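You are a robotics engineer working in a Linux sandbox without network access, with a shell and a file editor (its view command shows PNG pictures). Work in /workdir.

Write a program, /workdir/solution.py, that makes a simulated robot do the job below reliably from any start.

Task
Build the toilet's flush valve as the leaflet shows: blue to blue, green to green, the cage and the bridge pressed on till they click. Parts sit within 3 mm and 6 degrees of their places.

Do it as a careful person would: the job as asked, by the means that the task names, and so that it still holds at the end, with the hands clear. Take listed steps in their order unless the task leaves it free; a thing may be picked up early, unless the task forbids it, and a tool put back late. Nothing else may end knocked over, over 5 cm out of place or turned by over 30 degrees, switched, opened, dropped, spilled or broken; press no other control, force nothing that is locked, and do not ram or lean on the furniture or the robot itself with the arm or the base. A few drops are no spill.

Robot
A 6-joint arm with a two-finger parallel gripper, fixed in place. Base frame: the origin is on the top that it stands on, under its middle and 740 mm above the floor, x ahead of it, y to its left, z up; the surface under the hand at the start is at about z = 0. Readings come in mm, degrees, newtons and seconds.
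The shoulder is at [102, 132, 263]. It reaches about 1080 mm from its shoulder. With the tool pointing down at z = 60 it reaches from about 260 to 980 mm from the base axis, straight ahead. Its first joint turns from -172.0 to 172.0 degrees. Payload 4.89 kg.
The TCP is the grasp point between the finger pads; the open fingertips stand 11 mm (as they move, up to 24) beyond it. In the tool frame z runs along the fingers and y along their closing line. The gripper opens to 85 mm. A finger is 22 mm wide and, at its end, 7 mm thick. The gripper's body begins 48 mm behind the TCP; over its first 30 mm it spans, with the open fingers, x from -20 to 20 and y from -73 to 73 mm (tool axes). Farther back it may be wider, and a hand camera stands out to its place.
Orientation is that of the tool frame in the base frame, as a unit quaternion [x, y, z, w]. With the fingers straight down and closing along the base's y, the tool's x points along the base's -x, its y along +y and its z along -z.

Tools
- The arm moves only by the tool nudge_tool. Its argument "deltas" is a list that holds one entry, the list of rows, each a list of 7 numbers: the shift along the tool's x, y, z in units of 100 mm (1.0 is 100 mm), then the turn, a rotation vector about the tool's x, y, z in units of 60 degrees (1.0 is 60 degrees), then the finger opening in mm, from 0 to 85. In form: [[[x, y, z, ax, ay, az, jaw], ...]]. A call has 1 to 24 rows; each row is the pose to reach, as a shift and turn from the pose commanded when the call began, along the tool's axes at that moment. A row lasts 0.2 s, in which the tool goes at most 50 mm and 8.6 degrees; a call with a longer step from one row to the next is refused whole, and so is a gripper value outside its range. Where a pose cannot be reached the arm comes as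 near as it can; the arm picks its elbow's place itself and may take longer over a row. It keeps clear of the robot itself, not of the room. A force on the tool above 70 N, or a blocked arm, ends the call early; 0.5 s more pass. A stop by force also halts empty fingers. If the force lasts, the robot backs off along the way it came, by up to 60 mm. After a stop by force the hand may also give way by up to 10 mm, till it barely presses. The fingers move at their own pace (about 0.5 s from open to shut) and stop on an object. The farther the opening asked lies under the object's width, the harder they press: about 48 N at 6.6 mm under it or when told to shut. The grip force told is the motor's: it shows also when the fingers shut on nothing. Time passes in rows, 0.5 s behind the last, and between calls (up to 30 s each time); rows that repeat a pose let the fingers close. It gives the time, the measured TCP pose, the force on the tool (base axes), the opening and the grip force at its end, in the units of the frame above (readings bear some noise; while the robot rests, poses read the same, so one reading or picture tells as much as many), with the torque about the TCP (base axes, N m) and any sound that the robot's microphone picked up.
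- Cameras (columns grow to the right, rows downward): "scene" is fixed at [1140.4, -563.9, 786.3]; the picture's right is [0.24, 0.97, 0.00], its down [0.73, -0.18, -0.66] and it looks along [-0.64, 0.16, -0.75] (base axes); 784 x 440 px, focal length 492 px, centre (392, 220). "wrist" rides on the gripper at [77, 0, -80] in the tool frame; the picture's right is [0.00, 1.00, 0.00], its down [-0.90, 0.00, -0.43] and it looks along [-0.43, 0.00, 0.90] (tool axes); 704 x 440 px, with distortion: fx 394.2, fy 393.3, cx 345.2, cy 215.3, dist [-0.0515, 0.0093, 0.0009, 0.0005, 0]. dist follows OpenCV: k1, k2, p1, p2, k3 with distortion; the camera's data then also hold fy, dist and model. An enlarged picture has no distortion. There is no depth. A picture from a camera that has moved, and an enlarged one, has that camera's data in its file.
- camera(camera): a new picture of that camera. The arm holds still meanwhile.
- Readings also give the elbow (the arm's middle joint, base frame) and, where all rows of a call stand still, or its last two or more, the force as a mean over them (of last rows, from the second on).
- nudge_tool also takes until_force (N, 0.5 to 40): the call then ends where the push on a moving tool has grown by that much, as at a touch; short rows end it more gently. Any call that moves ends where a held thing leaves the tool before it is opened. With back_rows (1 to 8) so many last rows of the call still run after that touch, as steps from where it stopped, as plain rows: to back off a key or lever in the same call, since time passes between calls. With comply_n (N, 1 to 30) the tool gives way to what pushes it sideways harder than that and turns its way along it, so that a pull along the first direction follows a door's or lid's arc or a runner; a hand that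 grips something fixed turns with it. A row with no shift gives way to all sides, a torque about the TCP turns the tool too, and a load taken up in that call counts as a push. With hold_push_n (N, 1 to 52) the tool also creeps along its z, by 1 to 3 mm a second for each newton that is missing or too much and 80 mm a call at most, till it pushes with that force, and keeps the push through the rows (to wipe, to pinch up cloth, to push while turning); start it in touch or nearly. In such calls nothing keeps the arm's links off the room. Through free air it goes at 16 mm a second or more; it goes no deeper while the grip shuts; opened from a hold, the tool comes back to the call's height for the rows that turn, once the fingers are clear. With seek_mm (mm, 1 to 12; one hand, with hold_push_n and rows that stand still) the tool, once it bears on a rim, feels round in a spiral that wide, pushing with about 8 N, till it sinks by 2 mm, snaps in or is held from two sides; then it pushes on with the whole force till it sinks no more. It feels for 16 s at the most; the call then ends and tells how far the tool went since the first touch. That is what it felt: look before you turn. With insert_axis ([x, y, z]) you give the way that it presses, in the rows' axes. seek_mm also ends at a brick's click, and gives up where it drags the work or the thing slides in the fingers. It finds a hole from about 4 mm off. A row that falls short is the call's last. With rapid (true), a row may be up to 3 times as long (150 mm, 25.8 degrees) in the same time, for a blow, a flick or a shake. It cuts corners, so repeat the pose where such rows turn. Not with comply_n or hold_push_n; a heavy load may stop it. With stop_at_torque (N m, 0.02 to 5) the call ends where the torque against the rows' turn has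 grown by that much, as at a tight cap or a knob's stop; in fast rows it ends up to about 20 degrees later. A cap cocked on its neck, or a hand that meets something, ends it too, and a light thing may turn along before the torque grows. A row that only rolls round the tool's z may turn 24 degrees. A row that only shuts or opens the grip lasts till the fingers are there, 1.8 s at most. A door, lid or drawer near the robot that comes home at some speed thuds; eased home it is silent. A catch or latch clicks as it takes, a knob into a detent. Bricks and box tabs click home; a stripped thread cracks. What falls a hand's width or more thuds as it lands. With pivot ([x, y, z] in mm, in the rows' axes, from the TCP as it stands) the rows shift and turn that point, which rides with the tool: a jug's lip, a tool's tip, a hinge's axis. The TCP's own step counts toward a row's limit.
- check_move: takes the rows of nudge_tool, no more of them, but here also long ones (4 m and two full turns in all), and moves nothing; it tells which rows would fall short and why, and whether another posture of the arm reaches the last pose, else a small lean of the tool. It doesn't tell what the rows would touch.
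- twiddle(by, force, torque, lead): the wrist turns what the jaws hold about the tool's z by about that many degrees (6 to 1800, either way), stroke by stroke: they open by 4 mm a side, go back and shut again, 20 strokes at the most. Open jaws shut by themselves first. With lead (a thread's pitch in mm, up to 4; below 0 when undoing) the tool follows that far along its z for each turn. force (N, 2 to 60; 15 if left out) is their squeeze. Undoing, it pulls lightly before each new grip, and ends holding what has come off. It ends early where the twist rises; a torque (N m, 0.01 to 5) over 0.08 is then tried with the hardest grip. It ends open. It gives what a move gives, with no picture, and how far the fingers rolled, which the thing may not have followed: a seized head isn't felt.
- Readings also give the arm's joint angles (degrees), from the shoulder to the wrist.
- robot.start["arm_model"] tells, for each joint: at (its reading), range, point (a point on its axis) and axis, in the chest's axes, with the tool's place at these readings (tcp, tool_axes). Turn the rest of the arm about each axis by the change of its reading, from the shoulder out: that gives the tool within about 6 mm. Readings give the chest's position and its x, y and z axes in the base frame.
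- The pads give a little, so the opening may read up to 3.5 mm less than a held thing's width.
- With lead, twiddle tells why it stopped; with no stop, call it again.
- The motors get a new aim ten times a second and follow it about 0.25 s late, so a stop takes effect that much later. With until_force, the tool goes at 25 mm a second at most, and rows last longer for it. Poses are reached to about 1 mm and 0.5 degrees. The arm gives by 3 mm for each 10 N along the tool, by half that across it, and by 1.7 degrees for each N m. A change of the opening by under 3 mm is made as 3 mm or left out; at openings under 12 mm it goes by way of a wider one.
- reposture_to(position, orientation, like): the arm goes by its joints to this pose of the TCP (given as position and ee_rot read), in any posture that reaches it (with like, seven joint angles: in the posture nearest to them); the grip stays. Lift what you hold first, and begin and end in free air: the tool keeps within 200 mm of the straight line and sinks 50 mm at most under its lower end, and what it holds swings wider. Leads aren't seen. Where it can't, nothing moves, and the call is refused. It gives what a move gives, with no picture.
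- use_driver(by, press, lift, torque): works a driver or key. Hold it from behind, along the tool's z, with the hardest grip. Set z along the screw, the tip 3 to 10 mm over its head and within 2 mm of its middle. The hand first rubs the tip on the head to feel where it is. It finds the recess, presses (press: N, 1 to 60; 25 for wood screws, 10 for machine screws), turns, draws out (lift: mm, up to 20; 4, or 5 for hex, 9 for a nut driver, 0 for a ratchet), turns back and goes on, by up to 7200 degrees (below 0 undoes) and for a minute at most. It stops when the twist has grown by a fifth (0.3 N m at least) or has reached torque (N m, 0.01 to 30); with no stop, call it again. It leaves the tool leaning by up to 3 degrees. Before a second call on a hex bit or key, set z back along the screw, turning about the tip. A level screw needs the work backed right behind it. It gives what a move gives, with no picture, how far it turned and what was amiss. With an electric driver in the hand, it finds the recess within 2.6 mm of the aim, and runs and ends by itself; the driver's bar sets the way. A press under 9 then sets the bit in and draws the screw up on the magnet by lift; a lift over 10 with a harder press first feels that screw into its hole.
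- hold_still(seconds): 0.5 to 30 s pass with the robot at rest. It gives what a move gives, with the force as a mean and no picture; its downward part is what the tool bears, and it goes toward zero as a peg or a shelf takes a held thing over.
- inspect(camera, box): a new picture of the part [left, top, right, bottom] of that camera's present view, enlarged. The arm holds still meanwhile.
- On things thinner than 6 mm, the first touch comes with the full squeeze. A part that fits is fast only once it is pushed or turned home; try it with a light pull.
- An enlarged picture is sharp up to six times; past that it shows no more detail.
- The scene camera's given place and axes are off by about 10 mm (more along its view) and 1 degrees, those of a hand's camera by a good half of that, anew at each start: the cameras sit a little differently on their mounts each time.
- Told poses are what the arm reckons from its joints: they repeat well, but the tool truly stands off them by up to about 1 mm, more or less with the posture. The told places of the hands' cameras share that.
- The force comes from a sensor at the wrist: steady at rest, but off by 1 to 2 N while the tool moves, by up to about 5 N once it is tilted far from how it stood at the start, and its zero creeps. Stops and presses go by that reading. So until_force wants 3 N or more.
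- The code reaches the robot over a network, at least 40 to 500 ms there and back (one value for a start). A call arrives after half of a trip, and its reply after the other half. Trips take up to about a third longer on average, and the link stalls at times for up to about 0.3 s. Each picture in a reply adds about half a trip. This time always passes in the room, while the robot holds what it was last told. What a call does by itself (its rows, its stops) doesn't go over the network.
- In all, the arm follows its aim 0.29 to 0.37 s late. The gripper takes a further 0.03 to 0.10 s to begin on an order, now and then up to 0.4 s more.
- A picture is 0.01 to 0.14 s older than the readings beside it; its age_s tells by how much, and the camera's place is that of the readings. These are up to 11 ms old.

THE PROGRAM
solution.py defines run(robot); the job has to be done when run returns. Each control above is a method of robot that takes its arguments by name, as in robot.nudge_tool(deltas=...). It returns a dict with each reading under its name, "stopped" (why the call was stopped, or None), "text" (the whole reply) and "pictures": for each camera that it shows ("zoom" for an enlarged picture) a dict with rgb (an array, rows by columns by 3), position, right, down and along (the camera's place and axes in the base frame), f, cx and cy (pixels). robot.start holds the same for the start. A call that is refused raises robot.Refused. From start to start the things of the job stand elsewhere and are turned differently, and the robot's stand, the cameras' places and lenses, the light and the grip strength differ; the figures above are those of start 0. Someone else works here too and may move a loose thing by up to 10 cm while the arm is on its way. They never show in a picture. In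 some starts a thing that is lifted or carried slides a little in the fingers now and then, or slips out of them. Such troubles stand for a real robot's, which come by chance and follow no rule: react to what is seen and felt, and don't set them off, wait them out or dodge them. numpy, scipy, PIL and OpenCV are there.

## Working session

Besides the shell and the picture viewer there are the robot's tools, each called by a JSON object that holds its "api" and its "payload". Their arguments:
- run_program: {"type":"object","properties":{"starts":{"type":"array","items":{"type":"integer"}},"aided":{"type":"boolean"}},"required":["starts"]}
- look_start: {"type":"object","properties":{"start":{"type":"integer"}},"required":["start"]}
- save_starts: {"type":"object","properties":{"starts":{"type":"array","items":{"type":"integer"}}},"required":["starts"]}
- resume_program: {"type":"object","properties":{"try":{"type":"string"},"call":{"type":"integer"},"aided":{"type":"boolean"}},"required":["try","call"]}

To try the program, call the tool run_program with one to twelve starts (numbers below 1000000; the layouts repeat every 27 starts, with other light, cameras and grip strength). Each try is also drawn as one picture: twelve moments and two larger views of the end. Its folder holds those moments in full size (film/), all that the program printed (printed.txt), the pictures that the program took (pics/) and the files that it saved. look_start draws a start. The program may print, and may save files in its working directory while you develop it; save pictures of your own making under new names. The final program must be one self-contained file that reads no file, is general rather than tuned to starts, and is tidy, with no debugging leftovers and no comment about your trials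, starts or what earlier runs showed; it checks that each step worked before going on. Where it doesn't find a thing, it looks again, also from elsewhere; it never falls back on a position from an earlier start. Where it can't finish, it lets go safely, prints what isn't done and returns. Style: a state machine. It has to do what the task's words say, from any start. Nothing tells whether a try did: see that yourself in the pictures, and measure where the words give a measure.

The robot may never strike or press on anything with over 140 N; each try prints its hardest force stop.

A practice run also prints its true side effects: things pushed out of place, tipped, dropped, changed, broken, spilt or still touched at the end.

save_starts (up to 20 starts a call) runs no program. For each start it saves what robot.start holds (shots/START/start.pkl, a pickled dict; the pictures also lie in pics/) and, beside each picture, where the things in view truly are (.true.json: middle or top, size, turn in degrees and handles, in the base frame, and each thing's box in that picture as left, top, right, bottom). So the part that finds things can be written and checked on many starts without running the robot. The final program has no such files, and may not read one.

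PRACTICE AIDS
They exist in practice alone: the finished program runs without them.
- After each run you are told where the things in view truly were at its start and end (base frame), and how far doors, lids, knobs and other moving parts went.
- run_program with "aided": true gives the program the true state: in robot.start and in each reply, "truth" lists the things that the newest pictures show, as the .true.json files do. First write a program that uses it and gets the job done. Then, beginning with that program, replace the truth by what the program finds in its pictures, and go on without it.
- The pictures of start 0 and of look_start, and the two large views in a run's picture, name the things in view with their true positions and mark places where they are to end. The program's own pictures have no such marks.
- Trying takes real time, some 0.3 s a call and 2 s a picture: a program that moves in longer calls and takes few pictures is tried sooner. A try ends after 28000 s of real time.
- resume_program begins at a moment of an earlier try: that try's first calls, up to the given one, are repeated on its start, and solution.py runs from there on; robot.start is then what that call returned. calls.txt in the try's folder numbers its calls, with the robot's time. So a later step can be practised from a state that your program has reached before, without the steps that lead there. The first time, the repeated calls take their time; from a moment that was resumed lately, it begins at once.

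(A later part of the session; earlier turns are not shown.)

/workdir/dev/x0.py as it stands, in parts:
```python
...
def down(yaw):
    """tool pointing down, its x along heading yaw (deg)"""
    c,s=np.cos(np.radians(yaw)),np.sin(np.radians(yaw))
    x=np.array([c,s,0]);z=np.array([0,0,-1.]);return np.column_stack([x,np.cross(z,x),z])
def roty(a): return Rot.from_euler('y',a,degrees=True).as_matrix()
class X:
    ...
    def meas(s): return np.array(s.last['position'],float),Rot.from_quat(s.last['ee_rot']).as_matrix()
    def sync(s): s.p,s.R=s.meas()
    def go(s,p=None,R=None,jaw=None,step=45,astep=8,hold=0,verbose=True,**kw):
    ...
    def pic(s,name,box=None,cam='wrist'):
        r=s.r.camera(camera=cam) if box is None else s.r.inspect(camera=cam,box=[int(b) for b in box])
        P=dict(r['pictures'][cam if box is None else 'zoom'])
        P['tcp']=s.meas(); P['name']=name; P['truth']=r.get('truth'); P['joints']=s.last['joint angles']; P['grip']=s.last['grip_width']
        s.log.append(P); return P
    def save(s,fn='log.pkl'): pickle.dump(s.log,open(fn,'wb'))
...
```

{"api": "run_program", "payload": {"starts": [0], "aided": true}}

```text
start 0: the program ran to its end; ended at 72 s after 63 calls; force stops 0; side effects: none; picture: runs/003_start0/film.png
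truly, at the start (base frame, mm): flush valve base middle [568.0, -443.0, 63.0], turned 63.0 degrees; valve seal middle [708.0, -674.0, 9.0], turned 161.0 degrees; overflow tube middle [774.0, -630.0, 42.0], turned -66.0 degrees; blue float middle [431.0, -305.0, 18.0], turned -111.0 degrees; green float middle [375.0, -379.0, 18.0], turned 108.0 degrees; large flush button middle [277.0, -287.0, 22.0], turned -95.0 degrees; small flush button middle [293.0, -363.0, 22.0], turned 70.0 degrees; valve cage middle [601.0, -650.0, 47.0], turned 135.0 degrees; button bridge middle [321.0, -143.0, 29.0], turned -44.0 degrees; valve top tray middle [347.0, -311.0, 11.0], turned 135.0 degrees
truly, at the end (base frame, mm): flush valve base middle [568.0, -443.0, 63.0], turned 63.0 degrees; valve seal middle [708.0, -674.0, 9.0], turned 161.0 degrees; overflow tube middle [774.0, -630.0, 42.0], turned -66.0 degrees; blue float middle [431.0, -305.0, 18.0], turned -111.0 degrees; green float middle [375.0, -379.0, 18.0], turned 108.0 degrees; large flush button middle [277.0, -287.0, 22.0], turned -95.0 degrees; small flush button middle [293.0, -363.0, 22.0], turned 70.0 degrees; valve cage middle [601.0, -650.0, 47.0], turned 135.0 degrees; button bridge middle [321.0, -143.0, 29.0], turned -44.0 degrees; flush valve leaflet middle [393.0, -714.0, 133.0], turned 133.0 degrees; valve top tray middle [347.0, -311.0, 11.0], turned 135.0 degrees; valve body tray middle [679.0, -643.0, 9.0], turned 135.0 degrees
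ue: [-0.06, 0.06, -0.03]
grip_width: 85.1
grip_force: 0.1
joint angles: [-45.1, -7.8, 0.0, 114.4, 106.5, 89.9, -45.0]
elbow: [24.1, 46.1, 684.0]
joints allow a turn about the tool's z of: [220.0, -130.0]
chest position: [0.1, -0.1, 263.0]
chest axes: [[1.0, -0.0001, 0.0], [0.0001, 1.0, 0.0], [0.0, 0.0, 1.0]]
go t 7.8 cmd [ 516.24 -443.    240.96] err [0.36 0.   0.94] [ 0.    0.   -0.11] F [0.1, -0.2, 0.1] w 85.1 0.1 stop None []
[-56.3, 23.3, 0.0, 92.3, 115.6, 90.0, -56.2]
go t 12.3 cmd [ 537.18 -427.3   204.83] err [ 0.02 -0.5   0.47] [-0.11  0.03  0.29] F [0.0, -0.1, 0.3] w 85.1 0.0 stop None []
[-53.9, 26.2, 0.0, 93.9, 120.2, 90.1, -27.2]
go t 17.2 cmd [ 598.37 -458.47  204.94] err [ 0.33 -0.13  0.46] [ 0.07  0.05 -0.03] F [0.1, -0.3, 0.6] w 85.1 0.0 stop None []
[-48.3, 48.9, 0.0, 52.5, 78.0, 98.8, -19.4]
go t 23.2 cmd [ 472.33 -394.25  166.79] err [ 0.07 -0.55 -0.09] [-0.17  0.11 -0.  ] F [0.3, 0.2, -0.1] w 85.1 0.0 stop None []
[-65.2, 18.5, 0.0, 129.1, 172.1, 72.1, -34.3]
go t 29.3 cmd [ 568.   -408.41  204.83] err [ 0.3  -0.39  0.47] [0.   0.   0.16] F [0.5, -0.1, 0.1] w 85.1 0.1 stop None []
[-50.7, 27.6, 0.0, 91.8, 119.4, 90.0, 39.2]
go t 34.2 cmd [ 611.94 -356.76  175.71] err [ 0.56 -0.44 -0.11] [-0.18  0.09  0.01] F [0.1, 0.8, -0.1] w 85.1 0.1 stop None []
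[-35.7, 32.4, 0.0, 94.4, 130.8, 114.9, 80.3]
go t 40.1 cmd [ 602.59 -443.    204.83] err [ 0.31 -0.3   0.17] [ 0.11 -0.23  0.11] F [0.3, 0.2, 0.6] w 85.1 0.2 stop None []
[-50.3, 33.5, 0.0, 82.3, 115.8, 89.8, 129.5]
go t 45.1 cmd [ 598.82 -458.7   204.83] err [ 0.28 -0.4   0.17] [ 0.08 -0.14  0.18] F [0.5, 0.0, -0.1] w 85.1 0.0 stop None []
[-51.4, 34.4, 0.0, 80.8, 115.2, 89.8, 155.5]
go t 50.4 cmd [ 672.38 -496.18  156.99] err [-4.18  1.38  1.21] [-3.6  -7.38  0.09] F [0.3, -0.6, 0.3] w 85.1 0.0 stop None []
[-46.3, 69.8, 0.0, 19.2, 63.4, 98.6, 162.5]
go t 57.0 cmd [ 597.34 -385.41  268.06] err [-17.14   8.81 -17.26] [-3.88 -7.49 -0.15] F [0.6, 0.1, 0.0] w 85.1 0.0 stop None []
[-49.2, 20.3, 0.0, 97.8, 125.9, 86.9, 68.2]
go t 63.9 cmd [ 581.84 -443.    277.01] err [-18.94   8.9  -15.11] [-3.71 -7.48  0.07] F [0.0, 0.1, -0.3] w 85.1 0.0 stop None []
[-48.1, 29.9, 0.0, 78.5, 102.6, 101.7, -47.0]
go t 70.2 cmd [ 541.5  -465.24  204.83] err [ -9.3    4.04 -18.03] [-3.82 -7.61 -0.15] F [0.0, 0.1, 0.1] w 85.1 0.1 stop None []
[-57.7, 27.1, 0.0, 98.4, 132.7, 85.6, -97.3]
go t 72.3 cmd [ 541.5  -465.24  300.  ] err [-22.    10.44 -18.6 ] [-3.82 -7.61 -0.15] F [0.2, 0.0, 0.1] w 85.1 0.1 stop None []
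```

```bash
cd /workdir; ls runs; cat runs/*003*/printed.txt; cat runs/*003*/calls.txt | head -20
```

```text
002_start0
003_start0
go t 1.9 cmd [ 450. -200.  330.] err [ 0.2 -0.7  0. ] [ 0.11 -0.   -0.  ] F [0.4, 0.2, -0.1] w 85.1 0.1 stop None []
time_s: 1.9
position: [450.2, -200.7, 330.0]
ee_rot: [0.001, 1.0, 0.001, 0.0]
ft_force: [0.4, 0.2, -0.1]
torque: [-0.06, 0.06, -0.03]
grip_width: 85.1
grip_force: 0.1
joint angles: [-45.1, -7.8, 0.0, 114.4, 106.5, 89.9, -45.0]
elbow: [24.1, 46.1, 684.0]
joints allow a turn about the tool's z of: [220.0, -130.0]
chest position: [0.1, -0.1, 263.0]
chest axes: [[1.0, -0.0001, 0.0], [0.0001, 1.0, 0.0], [0.0, 0.0, 1.0]]
go t 7.8 cmd [ 516.24 -443.    240.96] err [0.36 0.   0.94] [ 0.    0.   -0.11] F [0.1, -0.2, 0.1] w 85.1 0.1 stop None []
[-56.3, 23.3, 0.0, 92.3, 115.6, 90.0, -56.2]
go t 12.3 cmd [ 537.18 -427.3   204.83] err [ 0.02 -0.5   0.47] [-0.11  0.03  0.29] F [0.0, -0.1, 0.3] w 85.1 0.0 stop None []
[-53.9, 26.2, 0.0, 93.9, 120.2, 90.1, -27.2]
go t 17.2 cmd [ 598.37 -458.47  204.94] err [ 0.33 -0.13  0.46] [ 0.07  0.05 -0.03] F [0.1, -0.3, 0.6] w 85.1 0.0 stop None []
[-48.3, 48.9, 0.0, 52.5, 78.0, 98.8, -19.4]
go t 23.2 cmd [ 472.33 -394.25  166.79] err [ 0.07 -0.55 -0.09] [-0.17  0.11 -0.  ] F [0.3, 0.2, -0.1] w 85.1 0.0 stop None []
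[-65.2, 18.5, 0.0, 129.1, 172.1, 72.1, -34.3]
go t 29.3 cmd [ 568.   -408.41  204.83] err [ 0.3  -0.39  0.47] [0.   0.   0.16] F [0.5, -0.1, 0.1] w 85.1 0.1 stop None []
[-50.7, 27.6, 0.0, 91.8, 119.4, 90.0, 39.2]
go t 34.2 cmd [ 611.94 -356.76  175.71] err [ 0.56 -0.44 -0.11] [-0.18  0.09  0.01] F [0.1, 0.8, -0.1] w 85.1 0.1 stop None []
[-35.7, 32.4, 0.0, 94.4, 130.8, 114.9, 80.3]
go t 40.1 cmd [ 602.59 -443.    204.83] err [ 0.31 -0.3   0.17] [ 0.11 -0.23  0.11] F [0.3, 0.2, 0.6] w 85.1 0.2 stop None []
[-50.3, 33.5, 0.0, 82.3, 115.8, 89.8, 129.5]
go t 45.1 cmd [ 598.82 -458.7   204.83] err [ 0.28 -0.4   0.17] [ 0.08 -0.14  0.18] F [0.5, 0.0, -0.1] w 85.1 0.0 stop None []
[-51.4, 34.4, 0.0, 80.8, 115.2, 89.8, 155.5]
go t 50.4 cmd [ 672.38 -496.18  156.99] err [-4.18  1.38  1.21] [-3.6  -7.38  0.09] F [0.3, -0.6, 0.3] w 85.1 0.0 stop None []
[-46.3, 69.8, 0.0, 19.2, 63.4, 98.6, 162.5]
go t 57.0 cmd [ 597.34 -385.41  268.06] err [-17.14   8.81 -17.26] [-3.88 -7.49 -0.15] F [0.6, 0.1, 0.0] w 85.1 0.0 stop None []
[-49.2, 20.3, 0.0, 97.8, 125.9, 86.9, 68.2]
go t 63.9 cmd [ 581.84 -443.    277.01] err [-18.94   8.9  -15.11] [-3.71 -7.48  0.07] F [0.0, 0.1, -0.3] w 85.1 0.0 stop None []
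[-48.1, 29.9, 0.0, 78.5, 102.6, 101.7, -47.0]
go t 70.2 cmd [ 541.5  -465.24  204.83] err [ -9.3    4.04 -18.03] [-3.82 -7.61 -0.15] F [0.0, 0.1, 0.1] w 85.1 0.1 stop None []
[-57.7, 27.1, 0.0, 98.4, 132.7, 85.6, -97.3]
go t 72.3 cmd [ 541.5  -465.24  300.  ] err [-22.    10.44 -18.6 ] [-3.82 -7.61 -0.15] F [0.2, 0.0, 0.1] w 85.1 0.1 stop None []
1 1.9 s nudge_tool
2 3.0 s nudge_tool
3 5.9 s nudge_tool
4 7.8 s nudge_tool
5 8.0 s camera
6 8.3 s inspect
7 9.5 s nudge_tool
8 11.1 s nudge_tool
9 12.3 s nudge_tool
10 12.6 s camera
11 12.9 s inspect
12 14.3 s nudge_tool
13 16.0 s nudge_tool
14 17.2 s nudge_tool
15 17.5 s camera
16 17.9 s inspect
17 19.3 s nudge_tool
18 21.6 s nudge_tool
19 23.2 s nudge_tool
20 23.4 s camera
```

```bash
cd /workdir; ls runs/003_start0; ls -la --time-style=full-iso runs/003_start0 runs/003_start0/pics | head -20; cat > dev/mont.py <<'EOF'
import sys, cv2, numpy as np
def mont(files,out,cols=2,scale=1.0):
    ims=[cv2.imread(f) if isinstance(f,str) else f for f in files]
    h=max(i.shape[0] for i in ims); w=max(i.shape[1] for i in ims)
    rows=(len(ims)+cols-1)//cols
    M=np.zeros((rows*h,cols*w,3),np.uint8)
    for k,i in enumerate(ims): M[k//cols*h:k//cols*h+i.shape[0],k%cols*w:k%cols*w+i.shape[1]]=i
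    if scale!=1: M=cv2.resize(M,None,fx=scale,fy=scale,interpolation=cv2.INTER_AREA)
    cv2.imwrite(out,M)
if __name__=='__main__':
    mont(sys.argv[4:],sys.argv[1],int(sys.argv[2]),float(sys.argv[3]))
EOF
cd runs/003_start0/pics; python3 ../../../dev/mont.py /workdir/tmp/a.png 2 1 003_wrist.png 004_zoom.png 006_zoom.png 008_zoom.png 012_zoom.png 018_zoom.png; cat 003_wrist.json 004_zoom.json
```

```text
calls.txt
film
film.png
log.pkl
pics
printed.txt
solution.py
runs/003_start0:
total 23396
drwxr-xr-x 4 agent agent     4096 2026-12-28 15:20:33.781059057 +0000 .
drwxr-xr-x 4 agent agent     4096 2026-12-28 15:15:40.557046689 +0000 ..
-rw-r--r-- 1 agent agent     1223 1970-01-01 00:00:00.000000000 +0000 calls.txt
drwxr-xr-x 2 agent agent     4096 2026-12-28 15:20:33.757059056 +0000 film
-rw-r--r-- 1 agent agent  1512545 1970-01-01 00:00:00.000000000 +0000 film.png
-rw-r--r-- 1 agent agent 22411080 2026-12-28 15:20:10.161058060 +0000 log.pkl
drwxr-xr-x 2 agent agent     4096 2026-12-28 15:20:02.545163067 +0000 pics
-rw-r--r-- 1 agent agent     2726 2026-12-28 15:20:10.145881634 +0000 printed.txt
-rw-r--r-- 1 agent agent     3438 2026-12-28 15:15:40.561211202 +0000 solution.py

runs/003_start0/pics:
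total 10224
drwxr-xr-x 2 agent agent   4096 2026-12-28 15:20:02.545163067 +0000 .
drwxr-xr-x 4 agent agent   4096 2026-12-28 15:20:33.781059057 +0000 ..
-rw-r--r-- 1 agent agent    196 1970-01-01 00:00:00.000000000 +0000 000_scene.json
-rw-r--r-- 1 agent agent 525213 1970-01-01 00:00:00.000000000 +0000 000_scene.png
-rw-r--r-- 1 agent agent    269 1970-01-01 00:00:00.000000000 +0000 000_wrist.json
-rw-r--r-- 1 agent agent 376062 1970-01-01 00:00:00.000000000 +0000 000_wrist.png[ WARN:0@0.009] global loadsave.cpp:275 findDecoder imread_('003_wrist.png'): can't open/read file: check file path/integrity
[ WARN:0@0.009] global loadsave.cpp:275 findDecoder imread_('004_zoom.png'): can't open/read file: check file path/integrity
[ WARN:0@0.009] global loadsave.cpp:275 findDecoder imread_('006_zoom.png'): can't open/read file: check file path/integrity
[ WARN:0@0.009] global loadsave.cpp:275 findDecoder imread_('008_zoom.png'): can't open/read file: check file path/integrity
[ WARN:0@0.009] global loadsave.cpp:275 findDecoder imread_('012_zoom.png'): can't open/read file: check file path/integrity
[ WARN:0@0.009] global loadsave.cpp:275 findDecoder imread_('018_zoom.png'): can't open/read file: check file path/integrity
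Traceback (most recent call last):
  File "/workdir/runs/003_start0/pics/../../../dev/mont.py", line 11, in <module>
    mont(sys.argv[4:],sys.argv[1],int(sys.argv[2]),float(sys.argv[3]))
    ~~~~^^^^^^^^^^^^^^^^^^^^^^^^^^^^^^^^^^^^^^^^^^^^^^^^^^^^^^^^^^^^^^
  File "/workdir/runs/003_start0/pics/../../../dev/mont.py", line 4, in mont
    h=max(i.shape[0] for i in ims); w=max(i.shape[1] for i in ims)
  File "/workdir/runs/003_start0/pics/../../../dev/mont.py", line 4, in <genexpr>
    h=max(i.shape[0] for i in ims); w=max(i.shape[1] for i in ims)
          ^^^^^^^
AttributeError: 'NoneType' object has no attribute 'shape'
cat: 003_wrist.json: No such file or directory
cat: 004_zoom.json: No such file or directory
```

View /workdir/tmp/a.png

```text
The path /workdir/tmp/a.png does not exist. Please provide a valid path.
```

```bash
cd /workdir/runs/003_start0/pics; ls | tr '\n' ' '; cd /workdir; python3 - <<'EOF'
import pickle,sys
sys.path.insert(0,'dev')
from mont import mont
L=pickle.load(open('runs/003_start0/log.pkl','rb'))
for P in L[:2]: print({k:v for k,v in P.items() if k not in('rgb',)})
mont([L[i]['rgb'][:,:,::-1] for i in (2,3,5,7,11,17)],'tmp/a.png')
EOF
```

```text
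000_scene.json 000_scene.png 000_wrist.json 000_wrist.png 006_wrist.json 006_wrist.png 007_zoom.json 007_zoom.png 012_wrist.json 012_wrist.png 013_zoom.json 013_zoom.png 018_wrist.json 018_wrist.png 019_zoom.json 019_zoom.png 024_wrist.json 024_wrist.png 025_zoom.json 025_zoom.png 030_wrist.json 030_wrist.png 031_zoom.json 031_zoom.png 035_wrist.json 035_wrist.png 037_zoom.json 037_zoom.png 042_wrist.json 042_wrist.png 043_zoom.json 043_zoom.png 047_wrist.json 047_wrist.png 049_zoom.json 049_zoom.png 053_wrist.json 053_wrist.png 055_zoom.json 055_zoom.png 060_wrist.json 060_wrist.png 061_zoom.json 061_zoom.png 066_wrist.json 066_wrist.png 067_zoom.json 067_zoom.png 073_wrist.json 073_wrist.png 074_zoom.json 074_zoom.png {'position': array([ 440.1, -443.5,  321.5]), 'right': array([-0.e+00,  1.e+00,  1.e-04]), 'down': array([ 0.9033, -0.    ,  0.4291]), 'along': array([ 4.291e-01,  1.000e-04, -9.033e-01]), 'f': 394.2, 'cx': 345.2, 'cy': 215.3, 'fy': 393.3, 'dist': array([-0.0515,  0.0093,  0.0009,  0.0005,  0.    ]), 'model': 'radial', 'age_s': 0.018, 'tcp': (array([ 516.6, -443. ,  241.9]), array([[-0.999998,  0.002   ,  0.      ],
       [ 0.002   ,  0.999998,  0.      ],
       [ 0.      ,  0.      , -1.      ]])), 'name': 'base0', 'truth': [{'name': 'flush valve base', 'centre': [568.0, -443.0, 63.0], 'size': [170.0, 110.0, 126.0], 'yaw': 63.0, 'tilt': 0, 'foot_top_z': [0.0, 126.0]}, {'name': 'valve seal', 'centre': [708.0, -674.0, 9.0], 'size': [48.0, 48.0, 9.0], 'yaw': 161.0, 'tilt': 0, 'foot_top_z': [4.0, 13.0]}, {'name': 'overflow tube', 'centre': [774.0, -630.0, 42.0], 'size': [46.0, 46.0, 76.0], 'yaw': -66.0, 'tilt': 0, 'foot_top_z': [4.0, 80.0]}, {'name': 'blue float', 'centre': [431.0, -305.0, 18.0], 'size': [38.0, 36.0, 28.0], 'yaw': -111.0, 'tilt': 0, 'foot_top_z':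 [4.0, 32.0]}, {'name': 'green float', 'centre': [375.0, -379.0, 18.0], 'size': [38.0, 36.0, 28.0], 'yaw': 108.0, 'tilt': 0, 'foot_top_z': [4.0, 32.0]}, {'name': 'large flush button', 'centre': [277.0, -287.0, 22.0], 'size': [27.0, 27.0, 35.0], 'yaw': -95.0, 'tilt': 0, 'foot_top_z': [4.0, 39.0]}, {'name': 'small flush button', 'centre': [293.0, -363.0, 22.0], 'size': [19.0, 19.0, 35.0], 'yaw': 70.0, 'tilt': 0, 'foot_top_z': [4.0, 39.0]}, {'name': 'valve cage', 'centre': [601.0, -650.0, 47.0], 'size': [57.0, 57.0, 86.0], 'yaw': 135.0, 'tilt': 0, 'foot_top_z': [4.0, 90.0]}, {'name': 'button bridge', 'centre': [321.0, -143.0, 29.0], 'size': [144.0, 38.0, 36.0], 'yaw': -44.0, 'tilt': 9, 'foot_top_z': [0.0, 58.0]}, {'name': 'valve top tray', 'centre': [347.0, -311.0, 11.0], 'size': [228.0, 268.0, 21.0], 'yaw': 135.0, 'tilt': 0, 'foot_top_z': [0.0, 21.0]}, {'name': 'flush valve leaflet', 'centre': [393.0, -714.0, 133.0], 'size': [420.0, 193.0, 265.0], 'yaw': 133.0, 'tilt': 0, 'foot_top_z': [0.0, 265.0]}, {'name': 'valve body tray', 'centre': [679.0, -643.0, 9.0], 'size': [228.0, 268.0, 18.0], 'yaw': 135.0, 'tilt': 0, 'foot_top_z': [0.0, 18.0]}], 'joints': [-56.3, 23.3, 0.0, 92.3, 115.6, 90.0, -56.2], 'grip': 85.1}
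{'position': array([ 440.1, -443.5,  321.5]), 'right': array([-0.e+00,  1.e+00,  1.e-04]), 'down': array([ 0.9033, -0.    ,  0.429 ]), 'along': array([ 4.290e-01,  1.000e-04, -9.033e-01]), 'f': 777.4, 'cx': 338.3, 'cy': 211.6, 'age_s': 0.036, 'tcp': (array([ 516.6, -443. ,  241.9]), array([[-0.999998,  0.002   ,  0.      ],
       [ 0.002   ,  0.999998,  0.      ],
       [ 0.      ,  0.      , -1.      ]])), 'name': 'base0z', 'truth': [{'name': 'flush valve base', 'centre': [568.0, -443.0, 63.0], 'size': [170.0, 110.0, 126.0], 'yaw': 63.0, 'tilt': 0, 'foot_top_z': [0.0, 126.0]}, {'name': 'valve seal', 'centre': [708.0, -674.0, 9.0], 'size': [48.0, 48.0, 9.0], 'yaw': 161.0, 'tilt': 0, 'foot_top_z': [4.0, 13.0]}, {'name': 'overflow tube', 'centre': [774.0, -630.0, 42.0], 'size': [46.0, 46.0, 76.0], 'yaw': -66.0, 'tilt': 0, 'foot_top_z': [4.0, 80.0]}, {'name': 'blue float', 'centre': [431.0, -305.0, 18.0], 'size': [38.0, 36.0, 28.0], 'yaw': -111.0, 'tilt': 0, 'foot_top_z': [4.0, 32.0]}, {'name': 'green float', 'centre': [375.0, -379.0, 18.0], 'size': [38.0, 36.0, 28.0], 'yaw': 108.0, 'tilt': 0, 'foot_top_z': [4.0, 32.0]}, {'name': 'large flush button', 'centre': [277.0, -287.0, 22.0], 'size': [27.0, 27.0, 35.0], 'yaw': -95.0, 'tilt': 0, 'foot_top_z': [4.0, 39.0]}, {'name': 'small flush button', 'centre': [293.0, -363.0, 22.0], 'size': [19.0, 19.0, 35.0], 'yaw': 70.0, 'tilt': 0, 'foot_top_z': [4.0, 39.0]}, {'name': 'valve cage', 'centre': [601.0, -650.0, 47.0], 'size': [57.0, 57.0, 86.0], 'yaw': 135.0, 'tilt': 0, 'foot_top_z': [4.0, 90.0]}, {'name': 'button bridge', 'centre': [321.0, -143.0, 29.0], 'size': [144.0, 38.0, 36.0], 'yaw': -44.0, 'tilt': 9, 'foot_top_z': [0.0, 58.0]}, {'name': 'valve top tray', 'centre': [347.0, -311.0, 11.0], 'size': [228.0, 268.0, 21.0], 'yaw':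 135.0, 'tilt': 0, 'foot_top_z': [0.0, 21.0]}, {'name': 'flush valve leaflet', 'centre': [393.0, -714.0, 133.0], 'size': [420.0, 193.0, 265.0], 'yaw': 133.0, 'tilt': 0, 'foot_top_z': [0.0, 265.0]}, {'name': 'valve body tray', 'centre': [679.0, -643.0, 9.0], 'size': [228.0, 268.0, 18.0], 'yaw': 135.0, 'tilt': 0, 'foot_top_z': [0.0, 18.0]}], 'joints': [-56.3, 23.3, 0.0, 92.3, 115.6, 90.0, -56.2], 'grip': 85.1}
```

View /workdir/tmp/a.png

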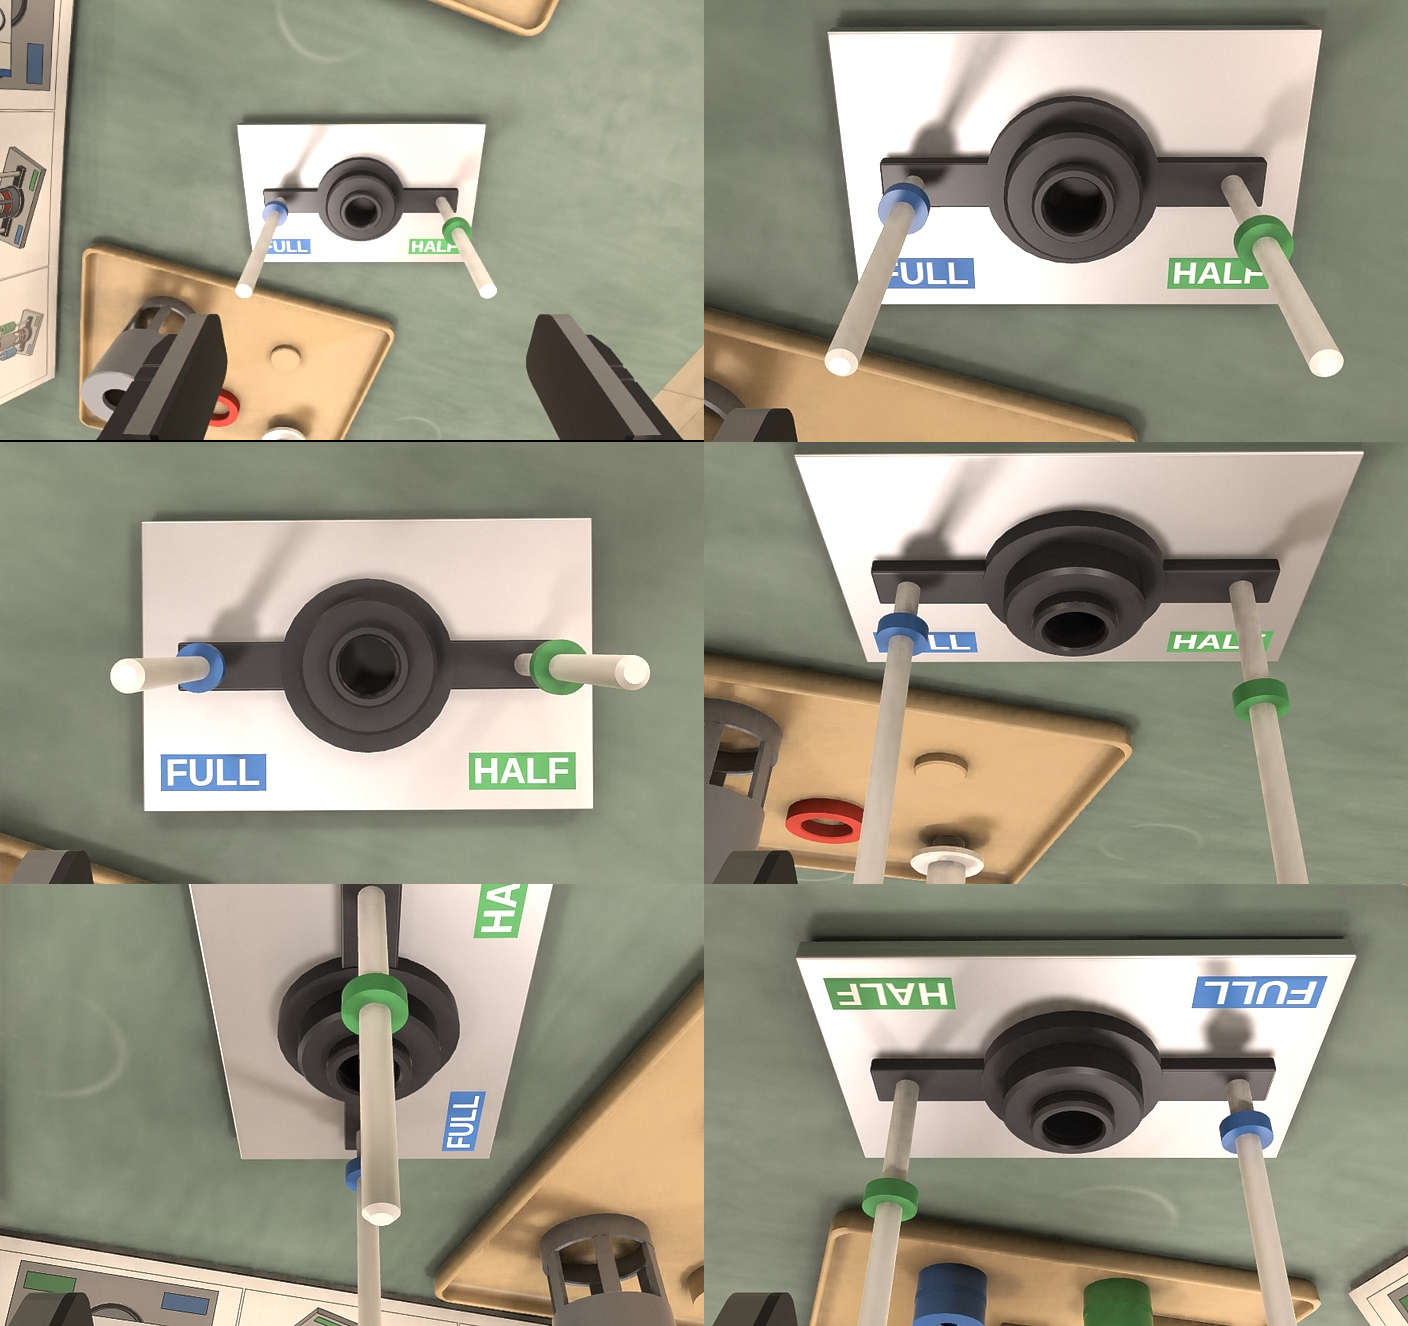

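```bash
cd /workdir; cat > dev/kin0.py <<'EOF'
def ik(p,R):
    W=np.asarray(p,float)-242*R[:,2]-np.array([60,0,263.])
    r=np.hypot(W[0],W[1])
    if r<150: return None
    j1=np.arctan2(W[1],W[0])-np.arcsin(134/r)
    u=np.array([np.cos(j1),np.sin(j1),0]);v=np.array([-u[1],u[0],0])
    d=np.cross(R[:,2],v); n=np.linalg.norm(d)
    if n<0.2: return None
    d/=n
    w1=W-100*d; a,h=w1@u,w1[2]
    c=(a*a+h*h-425**2-392**2)/(2*425*392)
    if abs(c)>1: return None
    j4=np.arccos(c); j2=np.arctan2(a,h)-np.arctan2(392*np.sin(j4),425+392*c)
    j5=j2+j4+np.arctan2(d[2],d@u)
    j6=np.arccos(R[:,2]@v)
    j7=np.arctan2(-R[:,1]@d, -R[:,0]@d)
    return np.degrees([j1,j2,0,j4,j5,j6,j7])
EOF
python3 - <<'EOF'
import pickle,numpy as np
exec(open('dev/x0.py').read()); exec(open('dev/kin0.py').read())
L=pickle.load(open('runs/003_start0/log.pkl','rb'))
for P in L[::2]: print(ik(*P['tcp'])-P['joints'], P['joints'])
for s in range(0,20,3):
    st=pickle.load(open(f'shots/{s}/start.pkl','rb'))
    print(s,st['chest position'],st['chest axes'],st['arm_model']['point'][0],st['arm_model']['range'], ik(st['position'],Rot.from_quat(st['ee_rot']).as_matrix())-st['joint angles'])
    W=st['pictures']['wrist']; R=Rot.from_quat(st['ee_rot']).as_matrix()
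    print('   ',R.T@(W['position']-st['position']), R.T@W['along']*100,W['f'],W['fy'],W['cx'],W['cy'],W['dist']*100,W['rgb'].shape, st['pictures']['scene'].get('dist'))
EOF
```

```text
[  0.01   0.04   0.    -0.05  -0.01   0.   112.38] [-56.3, 23.3, 0.0, 92.3, 115.6, 90.0, -56.2]
[-0.01  0.    0.    0.09  0.07 -0.01 54.4 ] [-53.9, 26.2, 0.0, 93.9, 120.2, 90.1, -27.2]
[ 0.02  0.05  0.   -0.05 -0.17  0.01 38.82] [-48.3, 48.9, 0.0, 52.5, 78.0, 98.8, -19.4]
[ 0.07  0.05  0.   -0.02  0.04  0.08 68.57] [-65.2, 18.5, 0.0, 129.1, 172.1, 72.1, -34.3]
[  0.04  -0.01   0.     0.    -0.01   0.   -78.38] [-50.7, 27.6, 0.0, 91.8, 119.4, 90.0, 39.2]
[   0.02   -0.02    0.     -0.05   -0.     -0.01 -160.7 ] [-35.7, 32.4, 0.0, 94.4, 130.8, 114.9, 80.3]
[  -0.04   -0.      0.     -0.01    0.04   -0.05 -259.04] [-50.3, 33.5, 0.0, 82.3, 115.8, 89.8, 129.5]
[   0.02    0.02    0.     -0.07   -0.03    0.04 -310.94] [-51.4, 34.4, 0.0, 80.8, 115.2, 89.8, 155.5]
[  -0.03   -0.05    0.      0.01    0.06   -0.1  -324.97] [-46.3, 69.8, 0.0, 19.2, 63.4, 98.6, 162.5]
[   0.05    0.01    0.      0.06    0.12   -0.01 -136.41] [-49.2, 20.3, 0.0, 97.8, 125.9, 86.9, 68.2]
[-0.04 -0.08  0.    0.13  0.1   0.02 93.97] [-48.1, 29.9, 0.0, 78.5, 102.6, 101.7, -47.0]
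[  0.02  -0.02   0.     0.09   0.19   0.03 194.55] [-57.7, 27.1, 0.0, 98.4, 132.7, 85.6, -97.3]
0 [0.1, 0.0, 263.0] [[1.0, 0.0004, 0.0], [-0.0004, 1.0, 0.0], [0.0, 0.0, 1.0]] [60.0, 0.0, 0.0] [[-170.0, 170.0], [-95.0, 112.0], [0.0, 0.0], [2.0, 164.0], [-66.0, 273.0], [-170.0, 170.0], [-175.0, 175.0]] [ 0.07  0.06  0.   -0.02 -0.05  0.   34.92]
    [ 76.4   -0.55 -79.9 ] [-42.92   0.11  90.32] 394.2 393.3 345.2 215.3 [-5.15  0.93  0.09  0.05  0.  ] (440, 704, 3) None
3 [-0.0, -0.0, 263.0] [[1.0, 0.0004, 0.0], [-0.0004, 1.0, 0.0], [0.0, 0.0, 1.0]] [60.0, 0.0, 0.0] [[-170.0, 170.0], [-95.0, 112.0], [0.0, 0.0], [2.0, 164.0], [-66.0, 273.0], [-170.0, 170.0], [-175.0, 175.0]] [  0.04  -0.05   0.     0.01   0.06   0.   115.48]
    [ 77.2    0.25 -79.7 ] [-42.88   0.03  90.34] 394.2 393.3 345.2 215.3 [-5.15  0.93  0.09  0.05  0.  ] (440, 704, 3) None
6 [-0.1, -0.1, 262.8] [[1.0, 0.0, 0.0], [0.0, 1.0, 0.0], [0.0, 0.0, 1.0]] [60.0, 0.0, 0.0] [[-170.0, 170.0], [-95.0, 112.0], [0.0, 0.0], [2.0, 164.0], [-66.0, 273.0], [-170.0, 170.0], [-175.0, 175.0]] [  0.05   0.01   0.    -0.05  -0.11   0.03 114.85]
    [ 76.56   0.46 -79.45] [-43.16  -0.01  90.2 ] 394.2 393.3 345.2 215.3 [-5.15  0.93  0.09  0.05  0.  ] (440, 704, 3) None
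9 [-0.2, 0.1, 263.0] [[1.0, 0.0, 0.0], [0.0, 1.0, 0.0], [0.0, 0.0, 1.0]] [60.0, 0.0, 0.0] [[-170.0, 170.0], [-95.0, 112.0], [0.0, 0.0], [2.0, 164.0], [-66.0, 273.0], [-170.0, 170.0], [-175.0, 175.0]] [ -0.07  -0.1    0.     0.02   0.04  -0.01 182.56]
    [ 76.9    0.33 -79.7 ] [-42.97   0.04  90.3 ] 394.2 393.3 345.2 215.3 [-5.15  0.93  0.09  0.05  0.  ] (440, 704, 3) None
12 [0.0, -0.0, 263.2] [[1.0, 0.0, 0.0], [0.0, 1.0, 0.0], [0.0, 0.0, 1.0]] [60.0, 0.0, 0.0] [[-170.0, 170.0], [-95.0, 112.0], [0.0, 0.0], [2.0, 164.0], [-66.0, 273.0], [-170.0, 170.0], [-175.0, 175.0]] [ -0.01  -0.02   0.    -0.01  -0.03   0.   169.01]
    [ 76.6  -0.3 -79.7] [-43.07   0.08  90.25] 394.2 393.3 345.2 215.3 [-5.15  0.93  0.09  0.05  0.  ] (440, 704, 3) None
15 [-0.1, 0.2, 263.0] [[1.0, 0.0, 0.0], [0.0, 1.0, 0.0], [0.0, 0.0, 1.0]] [60.0, 0.0, 0.0] [[-170.0, 170.0], [-95.0, 112.0], [0.0, 0.0], [2.0, 164.0], [-66.0, 273.0], [-170.0, 170.0], [-175.0, 175.0]] [ -0.01   0.02   0.    -0.04  -0.02   0.   174.81]
    [ 76.6   0.3 -79.6] [-43.     0.11  90.28] 394.2 393.3 345.2 215.3 [-5.15  0.93  0.09  0.05  0.  ] (440, 704, 3) None
18 [-0.1, -0.0, 263.0] [[1.0, 0.0004, 0.0], [-0.0004, 1.0, 0.0], [0.0, 0.0, 1.0]] [60.0, 0.0, 0.0] [[-170.0, 170.0], [-95.0, 112.0], [0.0, 0.0], [2.0, 164.0], [-66.0, 273.0], [-170.0, 170.0], [-175.0, 175.0]] [ -0.01  -0.02   0.    -0.05   0.03   0.   123.81]
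    [ 76.6  -0.3 -79.4] [-43.     0.04  90.28] 394.2 393.3 345.2 215.3 [-5.15  0.93  0.09  0.05  0.  ] (440, 704, 3) None
```

```bash
cd /workdir; sed -i 's/j7=np.arctan2(-R\[:,1\]@d/j7=np.arctan2(R[:,1]@d/' dev/kin0.py
python3 - <<'EOF'
import pickle,numpy as np
exec(open('dev/x0.py').read()); exec(open('dev/kin0.py').read())
L=pickle.load(open('runs/003_start0/log.pkl','rb'))
for P in L[::2]:
    p,R=P['tcp']
    print(R.T@(P['position']-p), R.T@P['along']*100, R.T@P['right']*100)
EOF
cat dev/x0.py dev/kin0.py > solution.py; cat >> solution.py <<'EOF'
def project(P,X):
    d=np.asarray(X)-P['position']; x=d@P['right']/(d@P['along']); y=d@P['down']/(d@P['along'])
    return np.array([P['cx']+P['f']*x,P['cy']+P['f']*y])
def okq(q): return q is not None and 25<q[3]<158 and abs(q[6])<165 and -60<q[4]<265
def travel(x,p,R):
    q0=ik(x.p,x.R); q1=ik(p,R)
    if abs(q1[6]-q0[6])>120:
        pm=(x.p+p)/2; qm=ik(pm,down(180)); 
        x.go(p=pm,R=down(180-((q0[6]+q1[6])/2-qm[6])),verbose=False)
    x.go(p=p,R=R,verbose=False)
    if np.linalg.norm(x.meas()[0]-x.p)>3: print('short',x.meas()[0]-x.p); x.sync()
def run(robot):
    x=X(robot)
    T={t['name']:t for t in robot.start['truth']}
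    x.go(p=[x.p[0],x.p[1],340])
    t0=time.time()
    for name in ['valve seal','overflow tube','valve cage','blue float','large flush button','small flush button','button bridge']:
        c=np.array(T[name]['centre']); size=max(T[name]['size'])*0.62+8
        az=np.degrees(np.arctan2(c[1],c[0]-60))
        done=0
        for dy,tilt in [(180,0),(110,20),(250,20),(180,30),(0,10),(140,10),(220,10)]:
            R=down(az+dy)@roty(-tilt)
            al=R@np.array([-0.4292,0,0.9032]); cam=R@np.array([77,0,-80.])
            dist=(330+cam[2]-c[2])/-al[2]
            p=c-al*dist-cam
            if not okq(ik(p,R)) or np.hypot(p[0]-60,p[1])<330: continue
            travel(x,p,R); t1=time.time()
            h=max(37,size/dist*394)
            x.pic(name,[345-h*1.6,215-h,345+h*1.6,215+h]); t2=time.time()
            print(name,dy,tilt,'move %.1f pic %.1f'%(t1-t0,t2-t1),x.last['time_s']); t0=t2
            done+=1
            if done==3: break
    x.save()
EOF
```

```text
[ 76.5   -0.65 -79.6 ] [-42.91   0.1   90.33] [  0.2  100.    -0.01]
[ 76.44   0.1  -79.74] [-42.83   0.03  90.36] [  0.11 100.     0.04]
[ 76.7   -0.36 -79.92] [-43.07  -0.1   90.25] [  0.1  100.01   0.18]
[ 76.35  -0.29 -79.95] [-42.89   0.19  90.34] [ 0.14 99.99 -0.15]
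[ 76.6    0.12 -79.8 ] [-43.04  -0.09  90.26] [  0.02 100.     0.11]
[ 76.61   0.14 -79.82] [-42.92   0.11  90.32] [  0.24 100.01  -0.01]
[ 77.32   0.09 -79.99] [-43.26   0.11  90.16] [  0.14 100.    -0.06]
[ 77.26  -0.09 -80.09] [-43.04   0.08  90.27] [  0.04 100.    -0.07]
[ 77.1    0.1  -80.38] [-43.09   0.22  90.25] [  0.07 100.    -0.22]
[ 76.65   0.25 -79.89] [-42.99  -0.2   90.28] [  0.09 100.     0.27]
[ 76.24  -0.58 -79.94] [-42.84   0.15  90.36] [ 0.14 99.99 -0.11]
[ 76.95  -0.43 -79.35] [-43.02   0.29  90.27] [  0.19 100.    -0.22]
```

{"api": "run_program", "payload": {"starts": [1,6,13,16], "aided": true}}

```text
start 1: the program ran to its end; ended at 83 s after 43 calls; force stops 0; side effects: none; picture: runs/004_start1/film.png
truly, at the start (base frame, mm): flush valve base middle [145.0, -541.0, 63.0], turned -91.0 degrees; valve seal middle [171.0, -359.0, 9.0], turned -90.0 degrees; overflow tube middle [222.0, -257.0, 42.0], turned -151.0 degrees; blue float middle [150.0, -825.0, 18.0], turned -90.0 degrees; green float middle [201.0, -737.0, 18.0], turned -133.0 degrees; large flush button middle [220.0, -845.0, 26.0], turned -90.0 degrees; small flush button middle [297.0, -834.0, 22.0], turned -8.0 degrees; valve cage middle [296.0, -333.0, 33.0], turned 37.0 degrees; button bridge middle [296.0, -697.0, 31.0], turned -100.0 degrees; flush valve leaflet middle [477.0, -485.0, 133.0], turned -90.0 degrees; valve body tray middle [221.0, -314.0, 9.0], turned -90.0 degrees; valve top tray middle [225.0, -785.0, 11.0], turned -90.0 degrees
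truly, at the end (base frame, mm): flush valve base middle [145.0, -541.0, 63.0], turned -91.0 degrees; valve seal middle [171.0, -359.0, 9.0], turned -90.0 degrees; overflow tube middle [222.0, -257.0, 42.0], turned -151.0 degrees; blue float middle [150.0, -825.0, 18.0], turned -90.0 degrees; green float middle [201.0, -737.0, 18.0], turned -133.0 degrees; large flush button middle [220.0, -845.0, 26.0], turned -90.0 degrees; small flush button middle [297.0, -834.0, 22.0], turned -8.0 degrees; valve cage middle [296.0, -333.0, 33.0], turned 37.0 degrees; button bridge middle [296.0, -697.0, 31.0], turned -100.0 degrees; valve top tray middle [225.0, -785.0, 11.0], turned -90.0 degrees
truly, parts that move: iron heat dial turns from 0 (shut) to 270 (open) degrees: 0 at the start, 0 to 0 on the way, 0 at the end
go t 1.2 cmd [ 247.9 -507.6  340. ] err [-0.1  0.2  0.6] [-0.11  0.    0.  ] F [0.3, 0.4, -0.1] w 85.1 0.1 stop None []
valve seal 110 20 move 23.3 pic 3.8 6.9
short [187.71  58.05  -0.4 ]
valve seal 250 20 move 18.6 pic 3.0 11.5
overflow tube 0 10 move 27.9 pic 2.7 18.5
valve cage 110 20 move 16.3 pic 3.3 22.9
short [84.06 59.79 -0.1 ]
valve cage 250 20 move 20.2 pic 3.5 28.3
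blue float 180 0 move 12.4 pic 2.7 31.7
blue float 110 20 move 12.6 pic 3.3 35.1
short [57.85  6.67 -0.7 ]
blue float 250 20 move 21.4 pic 3.8 41.1
large flush button 180 0 move 13.9 pic 3.6 44.8
large flush button 110 20 move 13.0 pic 3.9 48.4
large flush button 250 20 move 29.7 pic 3.8 55.8
small flush button 180 0 move 12.0 pic 3.0 59.0
small flush button 110 20 move 15.0 pic 3.9 62.5
small flush button 250 20 move 27.6 pic 3.8 68.9
button bridge 180 0 move 13.4 pic 3.4 72.1
button bridge 110 20 move 14.9 pic 4.4 75.6
button bridge 250 20 move 30.8 pic 3.6 82.4

start 6: the program ran to its end; ended at 74 s after 41 calls; force stops 0; side effects: none; picture: runs/004_start6/film.png
truly, at the start (base frame, mm): flush valve base middle [261.0, -555.0, 63.0], turned -94.0 degrees; valve seal middle [246.0, -328.0, 9.0], turned 137.0 degrees; overflow tube middle [398.0, -360.0, 42.0], turned 39.0 degrees; blue float middle [250.0, -825.0, 18.0], turned -90.0 degrees; green float middle [250.0, -745.0, 18.0], turned -90.0 degrees; large flush button middle [355.0, -839.0, 22.0], turned -18.0 degrees; small flush button middle [325.0, -738.0, 22.0], turned -150.0 degrees; valve cage middle [252.0, -247.0, 33.0], turned 24.0 degrees; button bridge middle [320.0, -943.0, 19.0], turned 3.0 degrees; valve body tray middle [325.0, -315.0, 9.0], turned -90.0 degrees; flush valve leaflet middle [584.0, -561.0, 133.0], turned -90.0 degrees; thread tape reel middle [462.0, 7.0, 23.0], turned -90.0 degrees; thread tape reel middle [460.0, 10.0, 8.0], turned -90.0 degrees
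truly, at the end (base frame, mm): flush valve base middle [261.0, -555.0, 63.0], turned -94.0 degrees; valve seal middle [246.0, -328.0, 9.0], turned 137.0 degrees; blue float middle [250.0, -825.0, 18.0], turned -90.0 degrees; green float middle [250.0, -745.0, 18.0], turned -90.0 degrees; large flush button middle [355.0, -839.0, 22.0], turned -18.0 degrees; small flush button middle [325.0, -738.0, 22.0], turned -150.0 degrees; button bridge middle [320.0, -943.0, 19.0], turned 3.0 degrees; valve top tray middle [325.0, -785.0, 11.0], turned -90.0 degrees
go t 1.2 cmd [ 423.6 -320.9  340. ] err [-0.6  0.3 -0.4] [-0.11 -0.11  0.  ] F [0.0, 0.0, -0.6] w 85.2 0.0 stop None []
valve seal 110 20 move 23.7 pic 5.8 6.9
short [139.52  79.55  -0.4 ]
valve seal 250 20 move 19.5 pic 2.7 11.8
overflow tube 180 0 move 10.5 pic 2.4 14.3
overflow tube 110 20 move 12.3 pic 3.1 17.6
overflow tube 250 20 move 23.5 pic 3.5 23.8
blue float 180 0 move 15.5 pic 2.5 27.8
blue float 110 20 move 13.5 pic 3.2 31.2
blue float 250 20 move 24.0 pic 3.0 37.6
large flush button 180 0 move 13.4 pic 2.5 41.1
large flush button 110 20 move 12.9 pic 3.6 44.4
large flush button 250 20 move 25.0 pic 3.2 50.8
small flush button 180 0 move 12.8 pic 2.2 54.2
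small flush button 110 20 move 13.4 pic 3.9 57.6
small flush button 250 20 move 27.7 pic 3.6 64.0
button bridge 180 30 move 14.4 pic 3.1 67.4
button bridge 140 10 move 12.7 pic 3.7 70.5
button bridge 220 10 move 15.0 pic 2.8 73.9

start 13: the program ran to its end; ended at 86 s after 45 calls; force stops 0; side effects: none; picture: runs/004_start13/film.png
truly, at the start (base frame, mm): flush valve base middle [427.0, -353.0, 63.0], turned 85.0 degrees; valve seal middle [249.0, -306.0, 9.0], turned -82.0 degrees; overflow tube middle [147.0, -337.0, 42.0], turned 136.0 degrees; blue float middle [725.0, -350.0, 18.0], turned 0.0 degrees; green float middle [645.0, -350.0, 18.0], turned 0.0 degrees; large flush button middle [750.0, -194.0, 22.0], turned 163.0 degrees; small flush button middle [642.0, -288.0, 22.0], turned -129.0 degrees; valve cage middle [222.0, -240.0, 47.0], turned 9.0 degrees; button bridge middle [838.0, -213.0, 18.0], turned -82.0 degrees; flush valve leaflet middle [450.0, -30.0, 133.0], turned 0.0 degrees; valve top tray middle [685.0, -275.0, 11.0], turned 0.0 degrees
truly, at the end (base frame, mm): flush valve base middle [427.0, -353.0, 63.0], turned 85.0 degrees; valve seal middle [249.0, -309.0, 9.0], turned -83.0 degrees; overflow tube middle [147.0, -339.0, 42.0], turned 135.0 degrees; blue float middle [726.0, -351.0, 18.0], turned 0.0 degrees; green float middle [646.0, -351.0, 18.0], turned 0.0 degrees; large flush button middle [750.0, -195.0, 22.0], turned 164.0 degrees; small flush button middle [643.0, -290.0, 22.0], turned -129.0 degrees; valve cage middle [223.0, -242.0, 47.0], turned 9.0 degrees; button bridge middle [838.0, -213.0, 18.0], turned -82.0 degrees; valve top tray middle [685.0, -277.0, 11.0], turned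 0.0 degrees
go t 1.0 cmd [ 523.8 -184.3  340. ] err [-0.4  0.1 -0.1] [0. 0. 0.] F [0.3, 0.5, 0.2] w 85.1 0.1 stop None []
valve seal 110 20 move 22.0 pic 3.5 6.3
short [125.42  77.98   0.2 ]
valve seal 250 20 move 34.4 pic 4.2 11.1
overflow tube 110 20 move 29.6 pic 3.3 16.6
short [140.94  35.6    0.4 ]
overflow tube 250 20 move 19.9 pic 2.5 21.5
valve cage 0 10 move 29.2 pic 3.1 28.6
blue float 180 0 move 30.9 pic 3.7 36.4
blue float 110 20 move 13.5 pic 2.3 39.8
blue float 250 20 move 26.5 pic 2.5 46.2
large flush button 180 0 move 12.2 pic 3.2 49.3
large flush button 110 20 move 12.8 pic 2.4 52.6
large flush button 250 20 move 28.2 pic 2.5 58.9
small flush button 180 0 move 14.2 pic 3.6 62.4
small flush button 110 20 move 13.6 pic 2.6 65.8
small flush button 250 20 move 31.5 pic 2.7 71.9
button bridge 180 0 move 15.8 pic 3.9 75.2
button bridge 110 20 move 15.6 pic 2.7 78.6
button bridge 250 20 move 27.8 pic 2.4 85.2

start 16: the program ran to its end; ended at 43 s after 41 calls; force stops 0; side effects: none; picture: runs/004_start16/film.png
truly, at the start (base frame, mm): flush valve base middle [235.0, -500.0, 63.0], turned -90.0 degrees; valve seal middle [217.0, -265.0, 9.0], turned 81.0 degrees; overflow tube middle [295.0, -198.0, 42.0], turned 145.0 degrees; blue float middle [200.0, -775.0, 18.0], turned -90.0 degrees; green float middle [209.0, -722.0, 18.0], turned 179.0 degrees; large flush button middle [294.0, -675.0, 22.0], turned 121.0 degrees; small flush button middle [305.0, -759.0, 22.0], turned -124.0 degrees; valve cage middle [355.0, -333.0, 33.0], turned -179.0 degrees; button bridge middle [96.0, -616.0, 19.0], turned -90.0 degrees
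truly, at the end (base frame, mm): flush valve base middle [235.0, -500.0, 63.0], turned -90.0 degrees; valve seal middle [217.0, -265.0, 9.0], turned 81.0 degrees; overflow tube middle [295.0, -198.0, 42.0], turned 145.0 degrees; blue float middle [200.0, -775.0, 18.0], turned -90.0 degrees; green float middle [209.0, -722.0, 18.0], turned 179.0 degrees; large flush button middle [294.0, -675.0, 22.0], turned 121.0 degrees; small flush button middle [305.0, -759.0, 22.0], turned -124.0 degrees; valve cage middle [355.0, -333.0, 33.0], turned -179.0 degrees; button bridge middle [96.0, -616.0, 19.0], turned -90.0 degrees
go t 1.1 cmd [-280.6 -723.3  340. ] err [-0.1  0.1 90. ] [0. 0. 0.] F [0.0, 0.0, 0.4] w 85.2 0.1 stop None []
short [-672.43 -671.16  100.  ]
valve seal 110 20 move 11.6 pic 3.1 3.8
short [-226.9 -407.2  100. ]
valve seal 250 20 move 7.3 pic 4.2 5.8
short [-567.96 -466.56  100.  ]
valve cage 180 0 move 8.1 pic 3.1 7.8
short [-755.42 -610.93  100.  ]
valve cage 110 20 move 12.5 pic 3.8 11.1
short [-402.05 -297.89  100.  ]
valve cage 250 20 move 6.9 pic 2.8 13.1
short [-461.27  -55.64  100.  ]
blue float 180 0 move 6.6 pic 3.2 15.1
short [-710.86  -82.27  100.  ]
blue float 110 20 move 12.3 pic 2.9 18.4
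short [-218.14    6.74  100.  ]
blue float 250 20 move 6.3 pic 2.9 20.4
short [-539.53 -149.55  100.  ]
large flush button 180 0 move 7.1 pic 4.2 22.4
short [-778.24 -213.73  100.  ]
large flush button 110 20 move 12.4 pic 3.0 25.8
short [-312.38  -52.13  100.  ]
large flush button 250 20 move 6.7 pic 3.8 27.8
short [-552.72  -66.29  100.  ]
small flush button 180 0 move 6.9 pic 3.0 29.7
short [-792.75 -125.22  100.  ]
small flush button 110 20 move 11.7 pic 3.5 33.0
short [-323.52   26.14  100.  ]
small flush button 250 20 move 6.3 pic 3.0 35.0
short [-370.35 -215.82  100.  ]
button bridge 180 0 move 7.4 pic 3.0 37.1
short [-620.37 -212.27  100.  ]
button bridge 110 20 move 13.9 pic 3.0 40.4
short [-122.44 -183.17  100.  ]
button bridge 250 20 move 6.6 pic 3.0 42.4
```

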